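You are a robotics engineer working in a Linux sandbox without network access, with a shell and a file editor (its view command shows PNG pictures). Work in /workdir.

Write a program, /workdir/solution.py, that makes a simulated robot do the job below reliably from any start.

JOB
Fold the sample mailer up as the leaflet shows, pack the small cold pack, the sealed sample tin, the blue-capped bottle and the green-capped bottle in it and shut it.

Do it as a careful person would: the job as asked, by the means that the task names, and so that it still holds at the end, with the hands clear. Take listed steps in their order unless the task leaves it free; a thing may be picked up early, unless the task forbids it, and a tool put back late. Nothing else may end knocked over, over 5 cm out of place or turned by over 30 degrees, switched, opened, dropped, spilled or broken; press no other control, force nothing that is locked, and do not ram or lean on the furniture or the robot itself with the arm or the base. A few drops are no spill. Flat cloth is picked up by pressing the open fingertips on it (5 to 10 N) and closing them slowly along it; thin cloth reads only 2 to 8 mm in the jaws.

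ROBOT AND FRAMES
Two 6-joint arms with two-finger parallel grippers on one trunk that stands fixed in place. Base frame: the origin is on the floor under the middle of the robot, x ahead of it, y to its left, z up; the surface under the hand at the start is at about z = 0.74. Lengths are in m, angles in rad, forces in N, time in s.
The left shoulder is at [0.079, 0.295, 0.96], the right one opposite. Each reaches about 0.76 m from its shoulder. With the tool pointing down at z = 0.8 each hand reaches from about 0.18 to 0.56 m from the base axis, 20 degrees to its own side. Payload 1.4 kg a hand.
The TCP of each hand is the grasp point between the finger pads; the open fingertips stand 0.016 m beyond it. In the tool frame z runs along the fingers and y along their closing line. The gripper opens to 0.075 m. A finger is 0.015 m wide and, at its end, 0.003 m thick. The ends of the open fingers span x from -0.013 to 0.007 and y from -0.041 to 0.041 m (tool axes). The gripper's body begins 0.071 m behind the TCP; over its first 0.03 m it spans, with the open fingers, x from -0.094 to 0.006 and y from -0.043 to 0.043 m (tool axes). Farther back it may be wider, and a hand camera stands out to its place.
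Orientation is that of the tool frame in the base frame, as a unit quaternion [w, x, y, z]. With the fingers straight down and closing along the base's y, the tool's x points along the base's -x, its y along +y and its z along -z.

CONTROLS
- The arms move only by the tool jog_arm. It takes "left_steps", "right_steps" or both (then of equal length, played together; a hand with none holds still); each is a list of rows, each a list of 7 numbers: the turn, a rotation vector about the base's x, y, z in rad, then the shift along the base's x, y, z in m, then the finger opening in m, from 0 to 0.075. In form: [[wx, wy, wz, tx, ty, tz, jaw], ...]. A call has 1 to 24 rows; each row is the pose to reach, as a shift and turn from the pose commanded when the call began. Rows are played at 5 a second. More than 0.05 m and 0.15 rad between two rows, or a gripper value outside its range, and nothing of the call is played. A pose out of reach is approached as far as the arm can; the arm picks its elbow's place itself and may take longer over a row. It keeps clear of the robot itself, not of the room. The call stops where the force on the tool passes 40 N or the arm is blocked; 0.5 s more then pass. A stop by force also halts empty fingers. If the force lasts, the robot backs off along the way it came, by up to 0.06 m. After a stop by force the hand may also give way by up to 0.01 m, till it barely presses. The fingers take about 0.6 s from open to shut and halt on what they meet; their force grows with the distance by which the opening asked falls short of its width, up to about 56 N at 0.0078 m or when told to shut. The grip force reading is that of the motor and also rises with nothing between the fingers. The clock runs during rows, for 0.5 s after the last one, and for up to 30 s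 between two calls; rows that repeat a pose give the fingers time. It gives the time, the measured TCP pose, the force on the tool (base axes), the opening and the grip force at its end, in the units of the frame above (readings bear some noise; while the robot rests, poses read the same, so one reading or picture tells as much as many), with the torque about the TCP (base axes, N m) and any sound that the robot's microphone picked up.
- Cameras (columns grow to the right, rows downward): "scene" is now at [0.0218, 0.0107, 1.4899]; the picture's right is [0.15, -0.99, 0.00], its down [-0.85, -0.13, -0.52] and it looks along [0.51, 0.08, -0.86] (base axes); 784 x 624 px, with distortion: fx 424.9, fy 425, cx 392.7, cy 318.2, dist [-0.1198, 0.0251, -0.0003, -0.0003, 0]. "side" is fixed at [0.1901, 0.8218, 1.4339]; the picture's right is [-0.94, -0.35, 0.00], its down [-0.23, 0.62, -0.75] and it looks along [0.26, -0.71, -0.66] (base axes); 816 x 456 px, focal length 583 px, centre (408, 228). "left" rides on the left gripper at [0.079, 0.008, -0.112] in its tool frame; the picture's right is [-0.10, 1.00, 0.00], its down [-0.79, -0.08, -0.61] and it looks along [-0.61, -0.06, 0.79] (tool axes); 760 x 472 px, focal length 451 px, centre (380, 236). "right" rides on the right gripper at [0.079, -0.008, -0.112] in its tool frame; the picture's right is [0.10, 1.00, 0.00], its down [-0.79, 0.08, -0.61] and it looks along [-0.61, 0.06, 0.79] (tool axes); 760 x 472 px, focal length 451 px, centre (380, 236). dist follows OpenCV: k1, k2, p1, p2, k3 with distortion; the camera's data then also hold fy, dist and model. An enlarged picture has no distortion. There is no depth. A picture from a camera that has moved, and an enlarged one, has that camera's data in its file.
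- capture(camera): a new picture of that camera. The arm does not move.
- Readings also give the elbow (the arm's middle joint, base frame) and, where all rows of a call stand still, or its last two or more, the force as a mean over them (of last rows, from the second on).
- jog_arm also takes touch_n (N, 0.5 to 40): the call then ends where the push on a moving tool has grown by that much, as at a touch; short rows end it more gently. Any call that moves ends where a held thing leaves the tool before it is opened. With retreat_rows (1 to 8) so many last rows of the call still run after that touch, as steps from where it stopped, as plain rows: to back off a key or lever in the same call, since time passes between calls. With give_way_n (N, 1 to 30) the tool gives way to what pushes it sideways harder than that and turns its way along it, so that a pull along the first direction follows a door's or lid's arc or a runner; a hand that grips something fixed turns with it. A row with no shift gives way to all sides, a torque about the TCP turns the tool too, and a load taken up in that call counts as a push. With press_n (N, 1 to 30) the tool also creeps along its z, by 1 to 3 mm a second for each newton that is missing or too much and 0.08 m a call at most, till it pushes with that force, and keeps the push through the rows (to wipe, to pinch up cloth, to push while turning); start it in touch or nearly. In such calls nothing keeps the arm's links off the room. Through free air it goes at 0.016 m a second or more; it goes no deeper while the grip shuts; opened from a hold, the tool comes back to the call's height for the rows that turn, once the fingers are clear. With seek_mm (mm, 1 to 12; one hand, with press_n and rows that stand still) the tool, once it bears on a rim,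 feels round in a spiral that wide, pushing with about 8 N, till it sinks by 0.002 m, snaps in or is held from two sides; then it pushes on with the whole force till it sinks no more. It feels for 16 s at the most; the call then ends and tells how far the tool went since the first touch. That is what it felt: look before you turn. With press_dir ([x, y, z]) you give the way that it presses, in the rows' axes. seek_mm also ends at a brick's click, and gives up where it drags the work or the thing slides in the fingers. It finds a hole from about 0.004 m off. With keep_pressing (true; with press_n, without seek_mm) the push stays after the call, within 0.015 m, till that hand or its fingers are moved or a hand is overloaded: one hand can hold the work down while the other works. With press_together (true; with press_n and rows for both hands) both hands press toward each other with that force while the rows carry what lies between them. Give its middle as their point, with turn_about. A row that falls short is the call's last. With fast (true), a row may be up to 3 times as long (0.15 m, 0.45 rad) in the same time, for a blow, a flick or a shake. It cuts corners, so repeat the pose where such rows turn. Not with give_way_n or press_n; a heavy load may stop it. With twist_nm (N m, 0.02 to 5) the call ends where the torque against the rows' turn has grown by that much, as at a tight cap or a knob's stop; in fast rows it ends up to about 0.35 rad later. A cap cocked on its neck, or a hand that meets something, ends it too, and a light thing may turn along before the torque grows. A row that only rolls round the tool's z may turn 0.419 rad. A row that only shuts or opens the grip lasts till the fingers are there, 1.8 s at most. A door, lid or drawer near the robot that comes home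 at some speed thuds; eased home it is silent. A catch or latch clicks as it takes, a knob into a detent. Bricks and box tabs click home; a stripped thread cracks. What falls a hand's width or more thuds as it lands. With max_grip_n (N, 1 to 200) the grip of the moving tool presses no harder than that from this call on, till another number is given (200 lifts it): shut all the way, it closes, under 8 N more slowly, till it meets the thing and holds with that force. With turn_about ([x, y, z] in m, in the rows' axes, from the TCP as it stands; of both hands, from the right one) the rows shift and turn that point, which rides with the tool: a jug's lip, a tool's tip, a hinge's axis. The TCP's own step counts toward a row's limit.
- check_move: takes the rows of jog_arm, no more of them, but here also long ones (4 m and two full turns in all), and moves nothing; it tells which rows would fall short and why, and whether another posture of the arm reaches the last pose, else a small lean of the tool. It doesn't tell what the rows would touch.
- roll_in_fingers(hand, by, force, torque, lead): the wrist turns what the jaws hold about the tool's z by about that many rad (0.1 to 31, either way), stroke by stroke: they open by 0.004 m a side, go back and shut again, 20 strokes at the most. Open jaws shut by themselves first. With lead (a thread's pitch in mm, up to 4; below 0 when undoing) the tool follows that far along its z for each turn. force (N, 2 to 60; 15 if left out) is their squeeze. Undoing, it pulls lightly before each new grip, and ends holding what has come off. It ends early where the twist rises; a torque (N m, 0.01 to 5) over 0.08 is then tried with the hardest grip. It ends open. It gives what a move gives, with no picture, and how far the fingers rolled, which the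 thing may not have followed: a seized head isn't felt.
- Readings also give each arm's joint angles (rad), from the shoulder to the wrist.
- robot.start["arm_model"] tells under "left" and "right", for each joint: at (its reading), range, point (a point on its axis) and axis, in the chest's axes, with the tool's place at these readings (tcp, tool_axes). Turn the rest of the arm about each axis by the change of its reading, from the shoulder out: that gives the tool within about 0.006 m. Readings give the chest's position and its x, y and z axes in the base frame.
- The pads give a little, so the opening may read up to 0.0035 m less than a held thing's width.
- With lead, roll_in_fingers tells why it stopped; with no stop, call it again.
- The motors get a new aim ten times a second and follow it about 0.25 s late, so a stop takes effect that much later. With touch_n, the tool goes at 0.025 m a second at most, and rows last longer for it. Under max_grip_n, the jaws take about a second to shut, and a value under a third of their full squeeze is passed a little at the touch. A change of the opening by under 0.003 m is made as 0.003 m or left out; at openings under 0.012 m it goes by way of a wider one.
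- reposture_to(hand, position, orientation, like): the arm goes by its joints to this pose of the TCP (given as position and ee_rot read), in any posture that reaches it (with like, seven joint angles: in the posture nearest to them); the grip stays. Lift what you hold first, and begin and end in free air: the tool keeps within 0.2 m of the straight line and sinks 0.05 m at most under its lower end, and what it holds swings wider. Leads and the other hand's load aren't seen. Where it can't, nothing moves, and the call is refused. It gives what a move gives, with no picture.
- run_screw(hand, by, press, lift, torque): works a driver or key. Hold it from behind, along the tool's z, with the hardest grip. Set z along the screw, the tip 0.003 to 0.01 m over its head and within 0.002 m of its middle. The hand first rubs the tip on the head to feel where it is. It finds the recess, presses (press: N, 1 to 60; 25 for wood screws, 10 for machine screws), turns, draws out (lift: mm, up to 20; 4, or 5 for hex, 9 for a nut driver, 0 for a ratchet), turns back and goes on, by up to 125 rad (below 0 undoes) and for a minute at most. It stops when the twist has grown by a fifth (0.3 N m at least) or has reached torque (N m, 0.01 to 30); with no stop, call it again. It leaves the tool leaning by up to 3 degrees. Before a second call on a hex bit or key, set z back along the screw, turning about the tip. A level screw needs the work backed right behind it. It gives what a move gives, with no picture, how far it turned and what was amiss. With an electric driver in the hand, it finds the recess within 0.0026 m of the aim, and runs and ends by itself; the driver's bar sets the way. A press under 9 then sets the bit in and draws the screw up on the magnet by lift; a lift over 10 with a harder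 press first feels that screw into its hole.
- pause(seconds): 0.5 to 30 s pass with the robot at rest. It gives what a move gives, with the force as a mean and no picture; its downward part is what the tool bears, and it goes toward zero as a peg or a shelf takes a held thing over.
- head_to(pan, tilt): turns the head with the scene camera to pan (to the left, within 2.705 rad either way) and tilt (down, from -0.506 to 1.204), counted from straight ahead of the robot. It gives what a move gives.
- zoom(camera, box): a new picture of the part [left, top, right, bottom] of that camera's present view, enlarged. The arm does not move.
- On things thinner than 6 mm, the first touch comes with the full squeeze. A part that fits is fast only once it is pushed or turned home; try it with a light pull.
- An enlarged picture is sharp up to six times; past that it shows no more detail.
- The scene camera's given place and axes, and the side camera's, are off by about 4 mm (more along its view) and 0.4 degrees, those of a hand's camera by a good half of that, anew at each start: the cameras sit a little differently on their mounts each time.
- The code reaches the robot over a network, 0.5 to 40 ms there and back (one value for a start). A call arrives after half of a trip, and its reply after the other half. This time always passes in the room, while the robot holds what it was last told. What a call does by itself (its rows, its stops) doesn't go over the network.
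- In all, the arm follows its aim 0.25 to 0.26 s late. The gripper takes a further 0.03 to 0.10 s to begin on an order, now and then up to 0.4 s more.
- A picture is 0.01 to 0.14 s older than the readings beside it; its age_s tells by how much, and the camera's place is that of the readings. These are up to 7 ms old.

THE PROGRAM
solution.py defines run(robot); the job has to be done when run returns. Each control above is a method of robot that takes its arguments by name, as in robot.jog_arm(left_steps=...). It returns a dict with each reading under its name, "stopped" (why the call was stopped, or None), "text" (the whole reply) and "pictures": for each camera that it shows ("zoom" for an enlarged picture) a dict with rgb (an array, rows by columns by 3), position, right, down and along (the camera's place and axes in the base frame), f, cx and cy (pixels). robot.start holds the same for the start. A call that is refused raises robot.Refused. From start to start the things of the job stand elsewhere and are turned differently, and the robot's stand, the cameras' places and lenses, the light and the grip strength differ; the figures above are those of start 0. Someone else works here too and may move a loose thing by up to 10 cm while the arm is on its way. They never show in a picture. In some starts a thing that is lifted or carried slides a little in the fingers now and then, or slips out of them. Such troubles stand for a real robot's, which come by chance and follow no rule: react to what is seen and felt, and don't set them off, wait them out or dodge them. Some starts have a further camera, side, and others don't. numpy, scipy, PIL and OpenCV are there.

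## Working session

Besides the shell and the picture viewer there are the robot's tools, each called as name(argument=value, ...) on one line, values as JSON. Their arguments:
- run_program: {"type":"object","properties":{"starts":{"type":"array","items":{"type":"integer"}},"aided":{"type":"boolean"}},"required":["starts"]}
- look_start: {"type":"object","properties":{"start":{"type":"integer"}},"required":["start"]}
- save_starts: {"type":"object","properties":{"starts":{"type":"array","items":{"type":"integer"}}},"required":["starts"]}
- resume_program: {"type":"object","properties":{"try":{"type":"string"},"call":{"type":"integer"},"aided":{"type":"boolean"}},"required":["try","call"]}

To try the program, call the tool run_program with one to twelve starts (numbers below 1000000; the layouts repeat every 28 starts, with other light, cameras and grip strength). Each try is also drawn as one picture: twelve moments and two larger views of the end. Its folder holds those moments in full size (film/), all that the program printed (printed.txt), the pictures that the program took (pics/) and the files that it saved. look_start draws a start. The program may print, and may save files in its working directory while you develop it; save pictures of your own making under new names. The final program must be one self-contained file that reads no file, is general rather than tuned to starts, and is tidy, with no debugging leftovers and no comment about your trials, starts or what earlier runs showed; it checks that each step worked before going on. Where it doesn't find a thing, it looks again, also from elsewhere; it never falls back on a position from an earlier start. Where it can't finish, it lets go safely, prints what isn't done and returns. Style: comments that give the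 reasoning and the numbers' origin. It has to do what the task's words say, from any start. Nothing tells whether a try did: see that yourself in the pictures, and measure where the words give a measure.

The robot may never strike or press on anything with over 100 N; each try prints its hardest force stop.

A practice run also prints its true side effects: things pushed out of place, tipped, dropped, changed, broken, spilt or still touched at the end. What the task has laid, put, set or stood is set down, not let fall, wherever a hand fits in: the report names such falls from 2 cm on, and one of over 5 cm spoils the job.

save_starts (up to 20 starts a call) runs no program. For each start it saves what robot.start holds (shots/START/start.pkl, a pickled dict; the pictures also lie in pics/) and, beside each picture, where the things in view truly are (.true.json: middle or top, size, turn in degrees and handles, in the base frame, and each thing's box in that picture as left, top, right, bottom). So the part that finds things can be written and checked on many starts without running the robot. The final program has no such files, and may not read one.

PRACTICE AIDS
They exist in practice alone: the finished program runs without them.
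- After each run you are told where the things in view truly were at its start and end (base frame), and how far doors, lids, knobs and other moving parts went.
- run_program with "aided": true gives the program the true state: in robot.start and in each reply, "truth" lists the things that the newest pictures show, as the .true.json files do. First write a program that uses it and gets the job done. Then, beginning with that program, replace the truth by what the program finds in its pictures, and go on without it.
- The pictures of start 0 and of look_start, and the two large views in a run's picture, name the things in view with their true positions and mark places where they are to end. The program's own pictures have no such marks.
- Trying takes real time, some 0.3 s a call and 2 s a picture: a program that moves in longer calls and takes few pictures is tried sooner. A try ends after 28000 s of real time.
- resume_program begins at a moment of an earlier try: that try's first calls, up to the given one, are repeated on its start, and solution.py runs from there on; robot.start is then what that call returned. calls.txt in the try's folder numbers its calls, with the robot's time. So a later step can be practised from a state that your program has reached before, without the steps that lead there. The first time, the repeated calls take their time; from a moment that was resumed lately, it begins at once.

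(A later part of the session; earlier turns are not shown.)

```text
truly, at the start (base frame, m): sample mailer middle [0.414, 0.078, 0.741], turned -87.0 degrees; small cold pack middle [0.52, -0.295, 0.749], turned -70.0 degrees; sample mailer inside top [0.418, 0.078, 0.743], turned -87.0 degrees; sealed sample tin middle [0.582, -0.113, 0.751], turned 90.0 degrees; blue-capped bottle middle [0.514, 0.33, 0.753], turned -19.0 degrees; green-capped bottle middle [0.553, 0.468, 0.753], turned -53.0 degrees; sample mailer left inner wall middle [0.405, 0.285, 0.741], turned to 0.0 degrees (shut 90.0, open 0.0); sample mailer left wall top middle [0.406, 0.25, 0.741], turned to 0.0 degrees (shut 90.0, open 0.0); sample mailer right inner wall middle [0.423, -0.129, 0.741], turned to 0.0 degrees (shut 90.0, open 0.0); sample mailer left front ear middle [0.324, 0.198, 0.741], turned to -0.0 degrees (shut 90.0, open 0.0); sample mailer left outer wall middle [0.408, 0.214, 0.741], turned to -0.0 degrees (shut 90.0, open 0.0); sample mailer right wall top middle [0.422, -0.094, 0.741], turned to 0.0 degrees (shut 90.0, open 0.0)
truly, at the end (base frame, m): sample mailer middle [0.428, 0.002, 0.741], turned -92.0 degrees; small cold pack middle [0.436, -0.028, 0.752], turned -1.0 degrees; sample mailer inside top [0.432, 0.001, 0.743], turned -92.0 degrees; sealed sample tin middle [0.433, 0.023, 0.754], turned 61.0 degrees; blue-capped bottle middle [0.432, -0.069, 0.756], turned -4.0 degrees; green-capped bottle middle [0.435, 0.07, 0.756], turned -2.0 degrees; sample mailer right wall top middle [0.425, -0.099, 0.807], turned to 89.6 degrees (shut 90.0, open 0.0); sample mailer right front ear middle [0.394, -0.097, 0.773], turned to 89.5 degrees (shut 90.0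, open 0.0); sample mailer right outer wall middle [0.425, -0.102, 0.774], turned to 89.6 degrees (shut 90.0, open 0.0); sample mailer left wall top middle [0.432, 0.102, 0.807], turned to 90.3 degrees (shut 90.0, open 0.0); sample mailer right inner wall middle [0.425, -0.095, 0.775], turned to 89.7 degrees (shut 90.0, open 0.0); sample mailer left front ear middle [0.402, 0.103, 0.773], turned to 89.5 degrees (shut 90.0, open 0.0); sample mailer right lid wing middle [0.426, -0.09, 0.78], turned to 89.9 degrees (shut 90.0, open 0.0); sample mailer right back ear middle [0.454, -0.1, 0.772], turned to 89.5 degrees (shut 90.0, open 0.0); sample mailer left outer wall middle [0.432, 0.105, 0.774], turned to 89.6 degrees (shut 90.0, open 0.0)
truly, parts that move: sample mailer left inner wall turns from 90 (shut) to 0 (open) degrees: 0 at the start, 0 to 109.4 on the way, 89 at the end; sample mailer left wall top turns from 90 (shut) to 0 (open) degrees: 0 at the start, 0 to 99.5 on the way, 90.3 at the end; sample mailer right inner wall turns from 90 (shut) to 0 (open) degrees: 0 at the start, -0.1 to 108.1 on the way, 89.7 at the end; sample mailer left front ear turns from 90 (shut) to 0 (open) degrees: -0 at the start, -75.3 to 143.7 on the way, 89.5 at the end; sample mailer left outer wall turns from 90 (shut) to 0 (open) degrees: -0 at the start, -0.5 to 90.4 on the way, 89.6 at the end; sample mailer right wall top turns from 90 (shut) to 0 (open) degrees: 0 at the start, 0 to 99 on the way, 89.6 at the end; sample mailer left back ear turns from 90 (shut) to 0 (open) degrees: 0 at the start, -70.9 to 146.5 on the way, 89.5 at the end; sample mailer front wall turns from 90 (shut) to 0 (open) degrees: 0 at the start, 0 to 160.2 on the way, 89.3 at the end
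DONE

start 704: the program ran to its end; ended at 1258 s after 677 calls; force stops 0; side effects: none; picture: runs/094_start704/film.png
truly, at the start (base frame, m): sample mailer middle [0.411, 0.038, 0.741], turned -105.0 degrees; small cold pack middle [0.328, -0.245, 0.749], turned 121.0 degrees; sample mailer inside top [0.415, 0.037, 0.743], turned -105.0 degrees; sealed sample tin middle [0.479, -0.227, 0.751], turned -23.0 degrees; blue-capped bottle middle [0.46, 0.405, 0.753], turned -158.0 degrees; green-capped bottle middle [0.351, 0.288, 0.753], turned -63.0 degrees; sample mailer right front ear middle [0.297, -0.059, 0.741], turned to -0.0 degrees (shut 90.0, open 0.0); sample mailer right outer wall middle [0.376, -0.093, 0.741], turned to -0.0 degrees (shut 90.0, open 0.0); sample mailer right wall top middle [0.367, -0.127, 0.741], turned to 0.0 degrees (shut 90.0, open 0.0); sample mailer right inner wall middle [0.357, -0.161, 0.741], turned to 0.0 degrees (shut 90.0, open 0.0); sample mailer front wall middle [0.328, 0.061, 0.741], turned to 0.0 degrees (shut 90.0, open 0.0); sample mailer right back ear middle [0.461, -0.103, 0.741], turned to 0.0 degrees (shut 90.0, open 0.0); sample mailer left front ear middle [0.362, 0.18, 0.741], turned to -0.0 degrees (shut 90.0, open 0.0); sample mailer back wall middle [0.495, 0.016, 0.741], turned to -0.0 degrees (shut 90.0, open 0.0); sample mailer right lid wing middle [0.547, -0.118, 0.741], turned to 0.0 degrees (shut 90.0, open 0.0); sample mailer left outer wall middle [0.447, 0.17, 0.741], turned to -0.0 degrees (shut 90.0, open 0.0)
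truly, at the end (base frame, m): sample mailer middle [0.423, -0.006, 0.741], turned -87.0 degrees; small cold pack middle [0.427, -0.032, 0.752], turned 179.0 degrees; sample mailer inside top [0.427, -0.006, 0.743], turned -87.0 degrees; sealed sample tin middle [0.434, 0.018, 0.754], turned -28.0 degrees; blue-capped bottle middle [0.431, -0.07, 0.756], turned 179.0 degrees; green-capped bottle middle [0.433, 0.064, 0.756], turned 3.0 degrees; sample mailer right wall top middle [0.428, -0.106, 0.806], turned to 90.6 degrees (shut 90.0, open 0.0); sample mailer right front ear middle [0.398, -0.107, 0.773], turned to 89.5 degrees (shut 90.0, open 0.0); sample mailer left wall top middle [0.419, 0.094, 0.807], turned to 90.2 degrees (shut 90.0, open 0.0); sample mailer right outer wall middle [0.428, -0.109, 0.774], turned to 89.6 degrees (shut 90.0, open 0.0); sample mailer left front ear middle [0.388, 0.093, 0.773], turned to 89.5 degrees (shut 90.0, open 0.0); sample mailer right inner wall middle [0.428, -0.102, 0.774], turned to 88.7 degrees (shut 90.0, open 0.0); sample mailer right lid wing middle [0.429, -0.098, 0.78], turned to 90.1 degrees (shut 90.0, open 0.0); sample mailer left outer wall middle [0.418, 0.098, 0.774], turned to 89.6 degrees (shut 90.0, open 0.0)
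truly, parts that move: sample mailer right front ear turns from 90 (shut) to 0 (open) degrees: -0 at the start, -75.3 to 147.3 on the way, 89.5 at the end; sample mailer right outer wall turns from 90 (shut) to 0 (open) degrees: -0 at the start, -0 to 90.4 on the way, 89.6 at the end; sample mailer right wall top turns from 90 (shut) to 0 (open) degrees: 0 at the start, 0 to 99.5 on the way, 90.6 at the end; sample mailer right inner wall turns from 90 (shut) to 0 (open) degrees: 0 at the start, -0.1 to 105 on the way, 88.7 at the end; sample mailer front wall turns from 90 (shut) to 0 (open) degrees: 0 at the start, 0 to 160.2 on the way, 89.4 at the end; sample mailer right back ear turns from 90 (shut) to 0 (open) degrees: 0 at the start, -68.2 to 147.7 on the way, 89.5 at the end; sample mailer left front ear turns from 90 (shut) to 0 (open) degrees: -0 at the start, -75.3 to 144.3 on the way, 89.5 at the end; sample mailer back wall turns from 90 (shut) to 0 (open) degrees: -0 at the start, -0.2 to 158.1 on the way, 91 at the end
DONE

start 705: the program ran to its end; ended at 1180 s after 642 calls; force stops 0; side effects: none; picture: runs/094_start705/film.png
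truly, at the start (base frame, m): sample mailer middle [0.471, -0.084, 0.741], turned -91.0 degrees; small cold pack middle [0.427, -0.475, 0.749], turned 127.0 degrees; sample mailer inside top [0.475, -0.084, 0.743], turned -91.0 degrees; sealed sample tin middle [0.484, -0.379, 0.751], turned 7.0 degrees; blue-capped bottle middle [0.413, 0.295, 0.753], turned -6.0 degrees; green-capped bottle middle [0.597, 0.267, 0.753], turned -142.0 degrees; sample mailer right front ear middle [0.383, -0.205, 0.741], turned to -0.0 degrees (shut 90.0, open 0.0); sample mailer left front ear middle [0.389, 0.042, 0.741], turned to -0.0 degrees (shut 90.0, open 0.0); sample mailer right outer wall middle [0.468, -0.219, 0.741], turned to -0.0 degrees (shut 90.0, open 0.0); sample mailer right wall top middle [0.467, -0.255, 0.741], turned to 0.0 degrees (shut 90.0, open 0.0); sample mailer front wall middle [0.385, -0.081, 0.741], turned to 0.0 degrees (shut 90.0, open 0.0); sample mailer right inner wall middle [0.466, -0.291, 0.741], turned to 0.0 degrees (shut 90.0, open 0.0); sample mailer left wall top middle [0.475, 0.088, 0.741], turned to 0.0 degrees (shut 90.0, open 0.0); sample mailer left inner wall middle [0.476, 0.124, 0.741], turned to 0.0 degrees (shut 90.0, open 0.0); sample mailer left outer wall middle [0.474, 0.052, 0.741], turned to -0.0 degrees (shut 90.0, open 0.0); sample mailer right back ear middle [0.553, -0.209, 0.741], turned to 0.0 degrees (shut 90.0, open 0.0)
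truly, at the end (base frame, m): sample mailer middle [0.432, -0.004, 0.741], turned -89.0 degrees; small cold pack middle [0.441, -0.033, 0.752], turned -180.0 degrees; sample mailer inside top [0.436, -0.004, 0.743], turned -89.0 degrees; sealed sample tin middle [0.441, 0.017, 0.754], turned 18.0 degrees; blue-capped bottle middle [0.436, -0.073, 0.756], turned 0.0 degrees; green-capped bottle middle [0.44, 0.065, 0.756], turned -179.0 degrees; sample mailer right wall top middle [0.433, -0.104, 0.807], turned to 90.3 degrees (shut 90.0, open 0.0); sample mailer left wall top middle [0.43, 0.096, 0.807], turned to 89.9 degrees (shut 90.0, open 0.0); sample mailer right front ear middle [0.403, -0.105, 0.773], turned to 89.5 degrees (shut 90.0, open 0.0); sample mailer left front ear middle [0.4, 0.096, 0.773], turned to 89.5 degrees (shut 90.0, open 0.0); sample mailer right outer wall middle [0.433, -0.107, 0.774], turned to 89.6 degrees (shut 90.0, open 0.0); sample mailer left outer wall middle [0.43, 0.1, 0.774], turned to 89.6 degrees (shut 90.0, open 0.0)
truly, parts that move: sample mailer right front ear turns from 90 (shut) to 0 (open) degrees: -0 at the start, -74.8 to 144.5 on the way, 89.5 at the end; sample mailer left front ear turns from 90 (shut) to 0 (open) degrees: -0 at the start, -74.8 to 144.8 on the way, 89.5 at the end; sample mailer right outer wall turns from 90 (shut) to 0 (open) degrees: -0 at the start, -0.1 to 90.4 on the way, 89.6 at the end; sample mailer right wall top turns from 90 (shut) to 0 (open) degrees: 0 at the start, 0 to 99.4 on the way, 90.3 at the end; sample mailer front wall turns from 90 (shut) to 0 (open) degrees: 0 at the start, 0 to 160.1 on the way, 89.4 at the end; sample mailer right inner wall turns from 90 (shut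) to 0 (open) degrees: 0 at the start, -0.1 to 109.3 on the way, 89.1 at the end; sample mailer left wall top turns from 90 (shut) to 0 (open) degrees: 0 at the start, -0.1 to 99.5 on the way, 89.9 at the end; sample mailer left inner wall turns from 90 (shut) to 0 (open) degrees: 0 at the start, 0 to 106.4 on the way, 89.4 at the end
DONE

start 706: the program ran to its end; ended at 1183 s after 646 calls; force stops 0; side effects: none; picture: runs/094_start706/film.png
truly, at the start (base frame, m): sample mailer middle [0.485, -0.007, 0.741], turned 90.0 degrees; small cold pack middle [0.334, -0.455, 0.749], turned 20.0 degrees; sample mailer inside top [0.481, -0.007, 0.743], turned 90.0 degrees; sealed sample tin middle [0.367, -0.276, 0.751], turned 4.0 degrees; blue-capped bottle middle [0.342, 0.286, 0.753], turned 143.0 degrees; green-capped bottle middle [0.276, 0.156, 0.753], turned -105.0 degrees; sample mailer right lid wing middle [0.313, 0.108, 0.741], turned to 0.0 degrees (shut 90.0, open 0.0); sample mailer left lid wing middle [0.315, -0.124, 0.741], turned to 0.0 degrees (shut 90.0, open 0.0); sample mailer right back ear middle [0.399, 0.117, 0.741], turned to 0.0 degrees (shut 90.0, open 0.0); sample mailer left back ear middle [0.401, -0.131, 0.741], turned to 0.0 degrees (shut 90.0, open 0.0); sample mailer lid middle [0.314, -0.008, 0.741], turned to -0.0 degrees (shut 90.0, open 0.0); sample mailer tuck flap middle [0.233, -0.009, 0.741], turned to -0.0 degrees (shut 90.0, open 0.0); sample mailer back wall middle [0.399, -0.007, 0.741], turned to -0.0 degrees (shut 90.0, open 0.0); sample mailer left inner wall middle [0.487, -0.214, 0.741], turned to 0.0 degrees (shut 90.0, open 0.0); sample mailer left wall top middle [0.487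, -0.178, 0.741], turned to 0.0 degrees (shut 90.0, open 0.0); sample mailer left outer wall middle [0.486, -0.143, 0.741], turned to -0.0 degrees (shut 90.0, open 0.0)
truly, at the end (base frame, m): sample mailer middle [0.426, -0.006, 0.741], turned -90.0 degrees; small cold pack middle [0.432, -0.031, 0.752], turned -2.0 degrees; sealed sample tin middle [0.433, 0.019, 0.754], turned -2.0 degrees; blue-capped bottle middle [0.435, -0.071, 0.756], turned 175.0 degrees; green-capped bottle middle [0.437, 0.065, 0.756], turned 1.0 degrees; sample mailer right wall top middle [0.425, -0.106, 0.806], turned to 90.8 degrees (shut 90.0, open 0.0); sample mailer right front ear middle [0.395, -0.106, 0.773], turned to 89.5 degrees (shut 90.0, open 0.0); sample mailer right outer wall middle [0.425, -0.109, 0.774], turned to 89.6 degrees (shut 90.0, open 0.0); sample mailer left wall top middle [0.427, 0.094, 0.807], turned to 90.4 degrees (shut 90.0, open 0.0); sample mailer right inner wall middle [0.425, -0.102, 0.774], turned to 88.6 degrees (shut 90.0, open 0.0); sample mailer right lid wing middle [0.427, -0.098, 0.78], turned to 89.6 degrees (shut 90.0, open 0.0); sample mailer left front ear middle [0.396, 0.094, 0.773], turned to 89.5 degrees (shut 90.0, open 0.0); sample mailer right back ear middle [0.455, -0.106, 0.772], turned to 89.5 degrees (shut 90.0, open 0.0)
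truly, parts that move: sample mailer right lid wing turns from 90 (shut) to 0 (open) degrees: 0 at the start, -7.5 to 155.7 on the way, 89.6 at the end; sample mailer left lid wing turns from 90 (shut) to 0 (open) degrees: 0 at the start, 0 to 153.5 on the way, 89.1 at the end; sample mailer right back ear turns from 90 (shut) to 0 (open) degrees: 0 at the start, -73.4 to 147.7 on the way, 89.5 at the end; sample mailer left back ear turns from 90 (shut) to 0 (open) degrees: 0 at the start, -73.4 to 144.1 on the way, 89.5 at the end; sample mailer lid turns from 90 (shut) to 0 (open) degrees: -0 at the start, -44.9 to 91.5 on the way, 91.5 at the end; sample mailer tuck flap turns from 90 (shut) to 0 (open) degrees: -0 at the start, -0 to 116.6 on the way, 88.1 at the end; sample mailer back wall turns from 90 (shut) to 0 (open) degrees: -0 at the start, -0.2 to 159.6 on the way, 91 at the end; sample mailer left inner wall turns from 90 (shut) to 0 (open) degrees: 0 at the start, -0.1 to 111.2 on the way, 88.9 at the end
DONE

start 707: the program ran to its end; ended at 1242 s after 670 calls; force stops 0; side effects: none; picture: runs/094_start707/film.png
truly, at the start (base frame, m): sample mailer middle [0.428, -0.019, 0.741], turned -92.0 degrees; small cold pack middle [0.541, -0.385, 0.749], turned -165.0 degrees; sample mailer inside top [0.432, -0.019, 0.743], turned -92.0 degrees; sealed sample tin middle [0.587, -0.238, 0.751], turned 45.0 degrees; blue-capped bottle middle [0.308, 0.208, 0.753], turned -66.0 degrees; green-capped bottle middle [0.409, 0.379, 0.753], turned -124.0 degrees; sample mailer left front ear middle [0.348, 0.108, 0.741], turned to -0.0 degrees (shut 90.0, open 0.0); sample mailer left outer wall middle [0.433, 0.117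, 0.741], turned to -0.0 degrees (shut 90.0, open 0.0); sample mailer left wall top middle [0.435, 0.153, 0.741], turned to 0.0 degrees (shut 90.0, open 0.0); sample mailer left inner wall middle [0.436, 0.188, 0.741], turned to 0.0 degrees (shut 90.0, open 0.0); sample mailer front wall middle [0.342, -0.016, 0.741], turned to 0.0 degrees (shut 90.0, open 0.0); sample mailer left back ear middle [0.518, 0.101, 0.741], turned to 0.0 degrees (shut 90.0, open 0.0); sample mailer back wall middle [0.515, -0.022, 0.741], turned to -0.0 degrees (shut 90.0, open 0.0); sample mailer right front ear middle [0.338, -0.139, 0.741], turned to -0.0 degrees (shut 90.0, open 0.0); sample mailer left lid wing middle [0.604, 0.09, 0.741], turned to 0.0 degrees (shut 90.0, open 0.0); sample mailer right outer wall middle [0.423, -0.155, 0.741], turned to -0.0 degrees (shut 90.0, open 0.0)
truly, at the end (base frame, m): sample mailer middle [0.441, -0.007, 0.741], turned -90.0 degrees; small cold pack middle [0.45, -0.034, 0.752], turned 178.0 degrees; sample mailer inside top [0.445, -0.007, 0.743], turned -90.0 degrees; blue-capped bottle middle [0.449, -0.073, 0.756], turned -2.0 degrees; green-capped bottle middle [0.45, 0.062, 0.756], turned -180.0 degrees; sample mailer right wall top middle [0.44, -0.107, 0.807], turned to 89.8 degrees (shut 90.0, open 0.0); sample mailer left wall top middle [0.442, 0.093, 0.807], turned to 89.3 degrees (shut 90.0, open 0.0); sample mailer right front ear middle [0.41, -0.107, 0.773], turned to 89.5 degrees (shut 90.0, open 0.0); sample mailer left front ear middle [0.411, 0.093, 0.773], turned to 89.5 degrees (shut 90.0, open 0.0); sample mailer right outer wall middle [0.44, -0.111, 0.774], turned to 89.6 degrees (shut 90.0, open 0.0); sample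 mailer left outer wall middle [0.442, 0.097, 0.774], turned to 89.6 degrees (shut 90.0, open 0.0)
truly, parts that move: sample mailer left front ear turns from 90 (shut) to 0 (open) degrees: -0 at the start, -73 to 142.5 on the way, 89.5 at the end; sample mailer left outer wall turns from 90 (shut) to 0 (open) degrees: -0 at the start, -0.6 to 90.4 on the way, 89.6 at the end; sample mailer left wall top turns from 90 (shut) to 0 (open) degrees: 0 at the start, 0 to 99.2 on the way, 89.3 at the end; sample mailer left inner wall turns from 90 (shut) to 0 (open) degrees: 0 at the start, 0 to 111 on the way, 90 at the end; sample mailer front wall turns from 90 (shut) to 0 (open) degrees: 0 at the start, 0 to 159.5 on the way, 89.4 at the end; sample mailer left back ear turns from 90 (shut) to 0 (open) degrees: 0 at the start, -67.2 to 147.9 on the way, 89.5 at the end; sample mailer back wall turns from 90 (shut) to 0 (open) degrees: -0 at the start, -0.1 to 157.7 on the way, 91 at the end; sample mailer right front ear turns from 90 (shut) to 0 (open) degrees: -0 at the start, -73 to 144.3 on the way, 89.5 at the end
DONE

start 708: the program ran to its end; ended at 1172 s after 640 calls; force stops 0; side effects: none; picture: runs/094_start708/film.png
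truly, at the start (base frame, m): sample mailer middle [0.461, 0.104, 0.741], turned -92.0 degrees; small cold pack middle [0.652, -0.218, 0.749], turned 175.0 degrees; sample mailer inside top [0.465, 0.103, 0.743], turned -92.0 degrees; sealed sample tin middle [0.456, -0.261, 0.751], turned 123.0 degrees; blue-capped bottle middle [0.618, 0.433, 0.753], turned 19.0 degrees; green-capped bottle middle [0.472, 0.456, 0.753], turned -164.0 degrees; sample mailer left front ear middle [0.379, 0.23, 0.741], turned to -0.0 degrees (shut 90.0, open 0.0); sample mailer front wall middle [0.375, 0.106, 0.741], turned to -0.0 degrees (shut 90.0, open 0.0); sample mailer left outer wall middle [0.465, 0.239, 0.741], turned to -0.0 degrees (shut 90.0, open 0.0); sample mailer left wall top middle [0.466, 0.275, 0.741], turned to 0.0 degrees (shut 90.0, open 0.0); sample mailer left inner wall middle [0.467, 0.311, 0.741], turned to 0.0 degrees (shut 90.0, open 0.0); sample mailer left back ear middle [0.549, 0.225, 0.741], turned to 0.0 degrees (shut 90.0, open 0.0); sample mailer right front ear middle [0.372, -0.018, 0.741], turned to -0.0 degrees (shut 90.0, open 0.0); sample mailer back wall middle [0.547, 0.101, 0.741], turned to -0.0 degrees (shut 90.0, open 0.0); sample mailer right outer wall middle [0.457, -0.032, 0.741], turned to -0.0 degrees (shut 90.0, open 0.0); sample mailer left lid wing middle [0.635, 0.215, 0.741], turned to 0.0 degrees (shut 90.0, open 0.0)
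truly, at the end (base frame, m): sample mailer middle [0.467, 0.006, 0.741], turned -88.0 degrees; small cold pack middle [0.476, -0.018, 0.752], turned -180.0 degrees; sample mailer inside top [0.471, 0.006, 0.743], turned -88.0 degrees; sealed sample tin middle [0.474, 0.032, 0.754], turned 118.0 degrees; blue-capped bottle middle [0.482, -0.06, 0.756], turned 0.0 degrees; green-capped bottle middle [0.478, 0.077, 0.756], turned -178.0 degrees; sample mailer left wall top middle [0.464, 0.106, 0.807], turned to 89.8 degrees (shut 90.0, open 0.0); sample mailer right wall top middle [0.469, -0.094, 0.807], turned to 89.9 degrees (shut 90.0, open 0.0); sample mailer right front ear middle [0.439, -0.095, 0.773], turned to 89.5 degrees (shut 90.0, open 0.0); sample mailer left front ear middle [0.433, 0.105, 0.773], turned to 89.5 degrees (shut 90.0, open 0.0)
truly, parts that move: sample mailer left front ear turns from 90 (shut) to 0 (open) degrees: -0 at the start, -75.5 to 143.1 on the way, 89.5 at the end; sample mailer front wall turns from 90 (shut) to 0 (open) degrees: -0 at the start, -0 to 160.3 on the way, 89.3 at the end; sample mailer left outer wall turns from 90 (shut) to 0 (open) degrees: -0 at the start, -1 to 90.4 on the way, 89.6 at the end; sample mailer left wall top turns from 90 (shut) to 0 (open) degrees: 0 at the start, 0 to 99.3 on the way, 89.8 at the end; sample mailer left inner wall turns from 90 (shut) to 0 (open) degrees: 0 at the start, 0 to 109.5 on the way, 89.6 at the end; sample mailer left back ear turns from 90 (shut) to 0 (open) degrees: 0 at the start, -73.7 to 146.1 on the way, 89.5 at the end; sample mailer right front ear turns from 90 (shut) to 0 (open) degrees: -0 at the start, -75.5 to 145.9 on the way, 89.5 at the end; sample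 mailer back wall turns from 90 (shut) to 0 (open) degrees: -0 at the start, -0.1 to 159.7 on the way, 91 at the end
DONE

start 709: the program ran to its end; ended at 1307 s after 702 calls; force stops 1, the hardest at 40 N; side effects: none; picture: runs/094_start709/film.png
truly, at the start (base frame, m): sample mailer middle [0.362, 0.05, 0.741], turned -59.0 degrees; small cold pack middle [0.354, -0.321, 0.749], turned 74.0 degrees; sample mailer inside top [0.366, 0.053, 0.743], turned -59.0 degrees; sealed sample tin middle [0.588, -0.134, 0.751], turned -29.0 degrees; blue-capped bottle middle [0.67, 0.309, 0.753], turned 173.0 degrees; green-capped bottle middle [0.424, 0.39, 0.753], turned 119.0 degrees; sample mailer left back ear middle [0.371, 0.2, 0.741], turned to 0.0 degrees (shut 90.0, open 0.0); sample mailer right front ear middle [0.354, -0.1, 0.741], turned to -0.0 degrees (shut 90.0, open 0.0); sample mailer left outer wall middle [0.292, 0.167, 0.741], turned to -0.0 degrees (shut 90.0, open 0.0); sample mailer left wall top middle [0.273, 0.197, 0.741], turned to -0.0 degrees (shut 90.0, open 0.0); sample mailer left inner wall middle [0.255, 0.227, 0.741], turned to 0.0 degrees (shut 90.0, open 0.0); sample mailer front wall middle [0.289, 0.006, 0.741], turned to 0.0 degrees (shut 90.0, open 0.0); sample mailer left lid wing middle [0.449, 0.239, 0.741], turned to 0.0 degrees (shut 90.0, open 0.0); sample mailer right outer wall middle [0.433, -0.066, 0.741], turned to -0.0 degrees (shut 90.0, open 0.0); sample mailer right wall top middle [0.452, -0.096, 0.741], turned to 0.0 degrees (shut 90.0, open 0.0); sample mailer left front ear middle [0.225, 0.112, 0.741], turned to -0.0 degrees (shut 90.0, open 0.0)
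truly, at the end (base frame, m): sample mailer middle [0.428, -0.001, 0.741], turned -91.0 degrees; small cold pack middle [0.435, -0.025, 0.752], turned -1.0 degrees; sealed sample tin middle [0.437, 0.025, 0.754], turned -47.0 degrees; blue-capped bottle middle [0.434, -0.069, 0.756], turned 179.0 degrees; green-capped bottle middle [0.439, 0.069, 0.756], turned 179.0 degrees; sample mailer right wall top middle [0.426, -0.102, 0.807], turned to 89.9 degrees (shut 90.0, open 0.0); sample mailer left wall top middle [0.429, 0.099, 0.807], turned to 89.8 degrees (shut 90.0, open 0.0); sample mailer right front ear middle [0.396, -0.101, 0.773], turned to 89.5 degrees (shut 90.0, open 0.0); sample mailer right outer wall middle [0.426, -0.105, 0.774], turned to 89.6 degrees (shut 90.0, open 0.0); sample mailer left front ear middle [0.399, 0.099, 0.773], turned to 89.5 degrees (shut 90.0, open 0.0); sample mailer left outer wall middle [0.429, 0.102, 0.774], turned to 89.6 degrees (shut 90.0, open 0.0); sample mailer right inner wall middle [0.426, -0.098, 0.775], turned to 89.5 degrees (shut 90.0, open 0.0); sample mailer right lid wing middle [0.428, -0.094, 0.78], turned to 89.3 degrees (shut 90.0, open 0.0)
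truly, parts that move: sample mailer left back ear turns from 90 (shut) to 0 (open) degrees: 0 at the start, -71.5 to 146.7 on the way, 89.5 at the end; sample mailer right front ear turns from 90 (shut) to 0 (open) degrees: -0 at the start, -76.3 to 144.8 on the way, 89.5 at the end; sample mailer left outer wall turns from 90 (shut) to 0 (open) degrees: -0 at the start, -0.1 to 90.4 on the way, 89.6 at the end; sample mailer left wall top turns from 90 (shut) to 0 (open) degrees: -0 at the start, -0.1 to 99.4 on the way, 89.8 at the end; sample mailer left inner wall turns from 90 (shut) to 0 (open) degrees: 0 at the start, 0 to 108 on the way, 89.4 at the end; sample mailer front wall turns from 90 (shut) to 0 (open) degrees: 0 at the start, 0 to 160.5 on the way, 89.4 at the end; sample mailer left lid wing turns from 90 (shut) to 0 (open) degrees: 0 at the start, 0 to 155.2 on the way, 89.3 at the end; sample mailer right outer wall turns from 90 (shut) to 0 (open) degrees: -0 at the start, -0.1 to 90.4 on the way, 89.6 at the end
DONE

start 710: the program ran to its end; ended at 1217 s after 663 calls; force stops 0; side effects: none; picture: runs/094_start710/film.png
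truly, at the start (base frame, m): sample mailer middle [0.429, 0.033, 0.741], turned -83.0 degrees; small cold pack middle [0.628, -0.208, 0.749], turned -179.0 degrees; sample mailer inside top [0.433, 0.034, 0.743], turned -83.0 degrees; sealed sample tin middle [0.464, -0.255, 0.751], turned -92.0 degrees; blue-capped bottle middle [0.585, 0.413, 0.753], turned 64.0 degrees; green-capped bottle middle [0.483, 0.338, 0.753], turned 110.0 degrees; sample mailer right front ear middle [0.359, -0.099, 0.741], turned to -0.0 degrees (shut 90.0, open 0.0); sample mailer right outer wall middle [0.445, -0.102, 0.741], turned to -0.0 degrees (shut 90.0, open 0.0); sample mailer right wall top middle [0.449, -0.137, 0.741], turned to 0.0 degrees (shut 90.0, open 0.0); sample mailer front wall middle [0.343, 0.024, 0.741], turned to 0.0 degrees (shut 90.0, open 0.0); sample mailer right inner wall middle [0.453, -0.172, 0.741], turned to 0.0 degrees (shut 90.0, open 0.0); sample mailer right back ear middle [0.528, -0.08, 0.741], turned to 0.0 degrees (shut 90.0, open 0.0); sample mailer back wall middle [0.515, 0.043, 0.741], turned to -0.0 degrees (shut 90.0, open 0.0); sample mailer left front ear middle [0.33, 0.147, 0.741], turned to -0.0 degrees (shut 90.0, open 0.0); sample mailer left outer wall middle [0.413, 0.169, 0.741], turned to -0.0 degrees (shut 90.0, open 0.0); sample mailer right lid wing middle [0.613, -0.062, 0.741], turned to 0.0 degrees (shut 90.0, open 0.0)
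truly, at the end (base frame, m): sample mailer middle [0.431, 0.014, 0.741], turned -88.0 degrees; small cold pack middle [0.439, -0.014, 0.752], turned -178.0 degrees; sample mailer inside top [0.435, 0.014, 0.743], turned -88.0 degrees; sealed sample tin middle [0.443, 0.037, 0.754], turned -97.0 degrees; blue-capped bottle middle [0.441, -0.055, 0.756], turned -1.0 degrees; green-capped bottle middle [0.443, 0.082, 0.756], turned -179.0 degrees; sample mailer left wall top middle [0.428, 0.114, 0.807], turned to 90.0 degrees (shut 90.0, open 0.0); sample mailer right wall top middle [0.433, -0.086, 0.807], turned to 89.6 degrees (shut 90.0, open 0.0); sample mailer left front ear middle [0.398, 0.113, 0.773], turned to 89.5 degrees (shut 90.0, open 0.0); sample mailer right front ear middle [0.403, -0.087, 0.773], turned to 89.5 degrees (shut 90.0, open 0.0); sample mailer left outer wall middle [0.428, 0.118, 0.774], turned to 89.6 degrees (shut 90.0, open 0.0); sample mailer right outer wall middle [0.433, -0.089, 0.774], turned to 89.6 degrees (shut 90.0, open 0.0); sample mailer left inner wall middle [0.428, 0.11, 0.775], turned to 89.4 degrees (shut 90.0, open 0.0)
truly, parts that move: sample mailer right front ear turns from 90 (shut) to 0 (open) degrees: -0 at the start, -65.6 to 144.2 on the way, 89.5 at the end; sample mailer right outer wall turns from 90 (shut) to 0 (open) degrees: -0 at the start, -0 to 90.4 on the way, 89.6 at the end; sample mailer right wall top turns from 90 (shut) to 0 (open) degrees: 0 at the start, 0 to 99.4 on the way, 89.6 at the end; sample mailer front wall turns from 90 (shut) to 0 (open) degrees: 0 at the start, 0 to 157.2 on the way, 89.3 at the end; sample mailer right inner wall turns from 90 (shut) to 0 (open) degrees: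 0 at the start, -0.1 to 111 on the way, 89.7 at the end; sample mailer right back ear turns from 90 (shut) to 0 (open) degrees: 0 at the start, -67.6 to 145.2 on the way, 89.5 at the end; sample mailer back wall turns from 90 (shut) to 0 (open) degrees: -0 at the start, -0.2 to 157.8 on the way, 91 at the end; sample mailer left front ear turns from 90 (shut) to 0 (open) degrees: -0 at the start, -65.6 to 144.5 on the way, 89.5 at the end
DONE

start 711: the program ran to its end; ended at 1211 s after 659 calls; force stops 0; side effects: none; picture: runs/094_start711/film.png
truly, at the start (base frame, m): sample mailer middle [0.413, 0.02, 0.741], turned -86.0 degrees; small cold pack middle [0.508, -0.324, 0.749], turned -169.0 degrees; sample mailer inside top [0.417, 0.02, 0.743], turned -86.0 degrees; sealed sample tin middle [0.644, -0.199, 0.751], turned -126.0 degrees; blue-capped bottle middle [0.457, 0.387, 0.753], turned 2.0 degrees; green-capped bottle middle [0.583, 0.276, 0.753], turned 90.0 degrees; sample mailer right front ear middle [0.336, -0.109, 0.741], turned to -0.0 degrees (shut 90.0, open 0.0); sample mailer right outer wall middle [0.421, -0.116, 0.741], turned to -0.0 degrees (shut 90.0, open 0.0); sample mailer front wall middle [0.327, 0.014, 0.741], turned to 0.0 degrees (shut 90.0, open 0.0); sample mailer right wall top middle [0.424, -0.152, 0.741], turned to 0.0 degrees (shut 90.0, open 0.0); sample mailer left front ear middle [0.32, 0.138, 0.741], turned to -0.0 degrees (shut 90.0, open 0.0); sample mailer right inner wall middle [0.426, -0.187, 0.741], turned to 0.0 degrees (shut 90.0, open 0.0); sample mailer left outer wall middle [0.405, 0.155, 0.741], turned to -0.0 degrees (shut 90.0, open 0.0); sample mailer left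 wall top middle [0.402, 0.191, 0.741], turned to 0.0 degrees (shut 90.0, open 0.0); sample mailer left inner wall middle [0.4, 0.226, 0.741], turned to 0.0 degrees (shut 90.0, open 0.0); sample mailer right back ear middle [0.506, -0.098, 0.741], turned to 0.0 degrees (shut 90.0, open 0.0)
truly, at the end (base frame, m): sample mailer middle [0.433, -0.004, 0.741], turned -91.0 degrees; small cold pack middle [0.441, -0.029, 0.752], turned 179.0 degrees; sample mailer inside top [0.437, -0.004, 0.743], turned -91.0 degrees; sealed sample tin middle [0.451, 0.021, 0.754], turned -135.0 degrees; blue-capped bottle middle [0.437, -0.068, 0.756], turned -2.0 degrees; green-capped bottle middle [0.445, 0.065, 0.756], turned 179.0 degrees; sample mailer right wall top middle [0.432, -0.104, 0.806], turned to 90.4 degrees (shut 90.0, open 0.0); sample mailer right front ear middle [0.401, -0.104, 0.773], turned to 89.5 degrees (shut 90.0, open 0.0); sample mailer left wall top middle [0.434, 0.096, 0.806], turned to 90.5 degrees (shut 90.0, open 0.0); sample mailer right outer wall middle [0.432, -0.108, 0.774], turned to 89.6 degrees (shut 90.0, open 0.0); sample mailer left front ear middle [0.404, 0.096, 0.773], turned to 89.5 degrees (shut 90.0, open 0.0); sample mailer right inner wall middle [0.432, -0.1, 0.774], turned to 88.9 degrees (shut 90.0, open 0.0); sample mailer right lid wing middle [0.433, -0.096, 0.78], turned to 89.1 degrees (shut 90.0, open 0.0)
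truly, parts that move: sample mailer right front ear turns from 90 (shut) to 0 (open) degrees: -0 at the start, -74.3 to 146.1 on the way, 89.5 at the end; sample mailer right outer wall turns from 90 (shut) to 0 (open) degrees: -0 at the start, -0 to 90.4 on the way, 89.6 at the end; sample mailer front wall turns from 90 (shut) to 0 (open) degrees: 0 at the start, 0 to 159.9 on the way, 89.4 at the end; sample mailer right wall top turns from 90 (shut) to 0 (open) degrees: 0 at the start, 0 to 99.4 on the way, 90.4 at the end; sample mailer left front ear turns from 90 (shut) to 0 (open) degrees: -0 at the start, -74.3 to 143.3 on the way, 89.5 at the end; sample mailer right inner wall turns from 90 (shut) to 0 (open) degrees: 0 at the start, -0.1 to 99.4 on the way, 88.9 at the end; sample mailer left outer wall turns from 90 (shut) to 0 (open) degrees: -0 at the start, -0.4 to 90.4 on the way, 89.6 at the end; sample mailer left wall top turns from 90 (shut) to 0 (open) degrees: 0 at the start, 0 to 99.3 on the way, 90.5 at the end
DONE
```

```bash
cd /workdir; for s in 700 701 702 703 704 705 706 707 708 709 710 711; do echo "#$s retreats $(grep -c RETREAT runs/094_start$s/log.txt) regrasp $(grep -c regrasp runs/094_start$s/log.txt) miss $(grep -c 'miss ' runs/094_start$s/log.txt)"; done; sed -n '/== side_walls/,/== pack0/p' runs/094_start701/log.txt | cut -c1-200; echo; grep -B6 -A5 -E "RETREAT" runs/094_start709/log.txt | cut -c1-200; sed -n '/def straighten/,/def side_walls/p' dev/job.py
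```

```text
#700 retreats 0 regrasp 0 miss 0
#701 retreats 2 regrasp 0 miss 0
#702 retreats 1 regrasp 0 miss 0
#703 retreats 0 regrasp 0 miss 0
#704 retreats 0 regrasp 0 miss 0
#705 retreats 1 regrasp 0 miss 0
#706 retreats 0 regrasp 0 miss 0
#707 retreats 0 regrasp 0 miss 0
#708 retreats 0 regrasp 0 miss 0
#709 retreats 1 regrasp 0 miss 0
#710 retreats 0 regrasp 0 miss 0
#711 retreats 0 regrasp 0 miss 0
== side_walls
LOOK t738 [0.431 0.002] -0.0 q0.93 err [-5 -4] -0.0 F=26/nan BW=93/92 lid=-19/-18 | FW=88
  reply: stopped in row 2 (left hand): the held thing left the tool; the commanded pose is now the measured one
  stopped: [(array([ 0.59,  0.59,  2.13, -0.28,  1.99,  0.45]), array([-0.4, -0.2,  0. ]))]
  reply: stopped in row 1 (left hand): the held thing left the tool; the commanded pose is now the measured one
  stopped: [(array([ 0.65,  0.52,  1.93,  0.35,  1.3 , -0.92]), array([-1.7, -1.3,  2.2]))]
  squeezed [29.0654 99.4615 23.3343] 0.0084
  reply: heard: click, click
LOOK t800 [ 0.432 -0.004] -0.5 q0.97 err [-4 -5] 0.5 F=26/nan BW=88/88 lid=-20/-19 LOW=89/nan LWT=87/nan LIW=93/nan | FW=88
LOOK t816 [ 0.433 -0.004] -0.4 q0.96 err [-4 -5] -0.4 F=26/nan BW=89/88 lid=-20/-19 | FW=89 LIW=89 LWT=91
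  reply: heard: click, click
  reply: stopped in row 2 (left hand): the force on the tool passed its limit at 40 N (the readings are from after the stop); the commanded pose is now the measured one
  stopped: [(array([ 0.63,  0.55,  2.17, -0.34,  2.06,  0.45]), array([ 0.7, -0.8, -0.2]))]
RETREAT
LOOK t882 [ 0.433 -0.002] -0.2 q1.00 err [-4 -4] -0.2 F=26/nan BW=89/nan lid=-20/nan ROW=89/90 RWT=87/81 RIW=93/99 | LWT=90
CHECKPOINT side_walls time 881.8
== pack0

CHECKPOINT keep_room time 246.4
== lift_edges
  span 0.0673  top 0.0423
LOOK t275 [ 0.371 -0.007] 93.0 q0.99 err [ 4 -2] 0.0 FW=7/nan | 
  reply: stopped in row 1 (right hand): the force on the tool passed its limit at 40 N (the readings are from after the stop); the commanded pose is now the measured one
  stopped: [(array([0.49, 0.79, 1.64, 0.57, 1.59, 0.45]), array([1.2, 0.7, 0.4]))]
RETREAT
LOOK t298 [ 0.371 -0.007] 93.0 q0.99 err [ 4 -2] 0.0 FW=9/nan | 
  span 0.067  top 0.0607
LOOK t322 [ 0.371 -0.008] 93.0 q0.98 err [ 4 -1] 0.0 FW=10/nan | 
  span 0.0645  top 0.0573
LOOK t349 [ 0.371 -0.01 ] 92.8 q0.99 err [ 4 -2] -0.2 FW=23/nan | 
    def straighten(self, arm):
        """Draw the lid forward by its top, which brings a leaning back wall upright."""
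        rig, box, s = self.rig, self.box, arm.side
        self.come_near(arm)
        rig.move({arm: [(box.at(0, 170 * s, 190), box.R @ lean(arm, 45, 38)), (box.at(150, 125 * s, 190),),
                        (box.at(150, 65 * s, 182),)]})
        rig.go(arm, box.at(55, 65 * s, 188), speed=0.08, hold=2)
        rig.move({arm: [(box.at(115, 65 * s, 186),), (box.at(115, 150 * s, 195),), (box.at(0, 200 * s, 150),)]},
                 speed=0.08)
        self.park(arm)

    def beside(self, arm, y, z, out, push=(0, 0), back=22, x=-8):
        """A path's point for the shut fingertips at the arm's own side wall; y and the push count outward."""
        box, s = self.box, arm.side
        return box.at(x, s * y, z), box.R @ rx(-s * out) @ ry(-back) @ DOWN, 0, box.R @ [0, s * push[0], push[1]]

    def astride(self, arm, y, z, out, jaw, push=(0, 0), back=45):
        """As beside, for the open hand's inner fingertip. It leans back so that its palm is over the wall's top."""
        p, Q, _, push = self.beside(arm, y, z, out, push, back, 28)
        return p + arm.side * jaw / 2 * Q[:, 1], Q, jaw, push

    def swing_side(self, arm, reach):
        """Swing the side up against the ears; it reaches this far from its crease (135 mm while it is flat)."""
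        rig, holder, edge = self.rig, self.holder, 103.3 + reach
        # The holder lifts the mailer, so that the fingertips can go under the side's edge.
        p = holder.aim[0]
        rig.move({arm: [self.beside(arm, edge + y, z, 55, back=5, x=-22) for y, z in ((22, 70), (18, 13))],
                  holder: [(None,), (p + 0.028 * UP,)]})
        rig.settle(arm, holder, within=0.003)
        rig.go(arm, *self.beside(arm, edge - 16, 10, 55, back=5, x=-22), speed=0.05)
        rig.move({holder: [(p,), (None, None, None, -12 * UP)]}, speed=0.04)
        self.follow()
        path = []
        for angle in np.linspace(10, 90, 8):
            # About the outer wall's crease, with the fingertips near the edge; the crease takes 0.12 N m.
            a, r = np.radians(angle), reach - np.interp(angle, [10, 90], [14, 23])
            y, z = 103.3 + r * np.cos(a) + 4 * np.sin(a), 1.5 + r * np.sin(a) - 3 * np.cos(a)
            path.append(self.beside(arm, y, z, np.interp(angle, [50, 90], [55, 45]),
                                    120 / r * np.array([-np.sin(a), np.cos(a)]),
                                    min(22, angle / 2), np.interp(angle, [10, 90], [-22, -8])))
        rig.move({arm: path}, speed=0.08)
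        self.follow()

    def bend_top(self, arm):
        """Bend the upper part of the side that has been swung up in over the ears."""
        rig, path = self.rig, []
        for angle in range(0, 106, 15):
            # About the outer wall's top. That crease has to break before the inner wall's, or it never bends.
            cos, sin = np.cos(np.radians(angle)), np.sin(np.radians(angle))
            y, z = 103.3 - 38 * sin + 4 * cos, 66.4 + 38 * cos + 4 * sin
            path.append(self.beside(arm, y, z, np.interp(angle, [0, 90], [45, 30]), (-3.5 * cos, -3.5 * sin)))
        rig.track(arm, path, 0.06)
        rig.pause(10)
        arm.bias[:] = 0
        way_out = (85, 95, 36), (125, 100, 45), (180, 82, 45)
        rig.move({arm: [self.beside(arm, *point) for point in way_out]}, speed=0.1)

    def roll_side(self, arm, rolled):
        """The open hand straddles the wall; its inner fingertip rolls the inner wall down as the jaws close in."""
        rig = self.rig
        if rolled:
            # A side that has sprung back from a roll has its edge low down. The outer fingertip raises it first and
            # stays on it (at y = 107), so that the inner one lands on its face.
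            entry = 140, 94, 58
            parts = [[(96, 96, 58, 0.07, (-1, 0.5)), (72, 98, 50, 0.07, (-2, 0)), (62, 92, 42, 0.062, (-2, 0))],
                     [(64, 76, 30, 0.05, (-1, -2)), (66, 60, 18, 0.043, (0, -3))], [(70, 44, 8, 0.038, (0, -3))],
                     [(76, 30, 2, 0.032, (0, -2))], [(80, 22, 0, 0.027, (0, -1))]]
        else:
            entry = 155, 102, 45
            parts = [[(100, 102, 36, 0.07, (-1, -0.5)), (64, 94, 26, 0.07, (-1, -1.5))],
                     [(56, 78, 19, 0.07, (0, -2.5)), (54, 63, 12, 0.066, (0, -3))], [(55, 44, 6, 0.054, (0, -3))],
                     [(63, 30, 2, 0.044, (0, -2))], [(76, 22, 0, 0.03, (0, -1))]]
        rig.go(arm, *self.astride(arm, *entry, 0.07), hold=3)
        for part in parts:
            self.follow()
            rig.track(arm, [self.astride(arm, *point) for point in part], 0.05)
            if rolled: self.peek(self.box.at(0, 100 * arm.side, 50), half=130)  #dev
        arm.bias[:] = 0
        rig.move({arm: [self.astride(arm, 86, 21, 0, 0.02), self.astride(arm, 91, 21, 0, 0.013)]})

    def seat_side(self, arm):
        """Squeeze the wall near its foot, and press its top with the palm, so that the tabs click into their slots."""
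        rig, box, s = self.rig, self.box, arm.side
        for _ in range(3):
            rig.go(arm, *self.astride(arm, 99, 21, 0, 0), hold=5, max_grip_n=200)
            print('  squeezed', box.local(arm.pose()[0]), arm.width)  #dev
            # Outer wall, ear and inner wall are 9 mm together.
            if arm.width < 0.0105:
                break
            if arm.width > 0.03:
                raise Stopped('the inner wall has not gone down')
            rig.go(arm, *self.astride(arm, 82, 20, 0, 0.024, (0, -3)), hold=2)
        # With the grip eased, and then opened, the inner wall can slide down between the pads.
        p, Q = self.astride(arm, 99, 17, 0, 0, back=51)[:2]
        rig.go(arm, p, Q, push=wrench(-18 * UP, Q @ PALM), hold=3, max_grip_n=8)
        rig.go(arm, jaw=0.014, push=wrench(-22 * UP, Q @ PALM), hold=3)
        self.peek(box.at(0, 100 * s, 50), half=130)  #dev
        way_out = [(None, None, 0.026), (box.at(10, 99 * s, 100), Q), (box.at(-10, 160 * s, 120),)]
        rig.move({arm: way_out}, max_grip_n=200)

    def side_wall(self, arm):
        box, clicks = self.box, self.rig.clicks
        outer, top, inner = panels = [arm.name + part for part in (' outer wall', ' wall top', ' inner wall')]
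        locked = dict(zip(panels, (90, 87, 93)))

        def go():
            self.come_near(arm)
            fold = box.angles[top] + box.angles[inner]
            rolled = fold > 85
            if rolled and box.angles[outer] < 40:
                # Held upright for a while, the outer wall comes to stay at about 50 degrees.
                self.swing_side(arm, 65)
                self.rig.pause(10)
                self.rig.go(arm, *self.beside(arm, 185, 40, 55), speed=0.05)
            elif fold < 35 or box.angles[outer] < 35:
                self.swing_side(arm, 135)
                self.bend_top(arm)
            box.angles.update(locked)
            self.roll_side(arm, rolled)
            self.seat_side(arm)
            self.park(arm)
        # A leaning back wall holds its ear up under the wall's top, and the tabs can't reach their slots.
        self.until(lambda: box.angles['back wall'] > 85, partial(self.straighten, arm), 'the back wall does not stand')
        self.until(lambda: box.angles[outer] > 83 and self.rig.clicks > clicks, go,
                   f'the {arm.name} side wall does not lock', panels=panels)
        box.angles.update(locked)

    def side_walls(self):
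```

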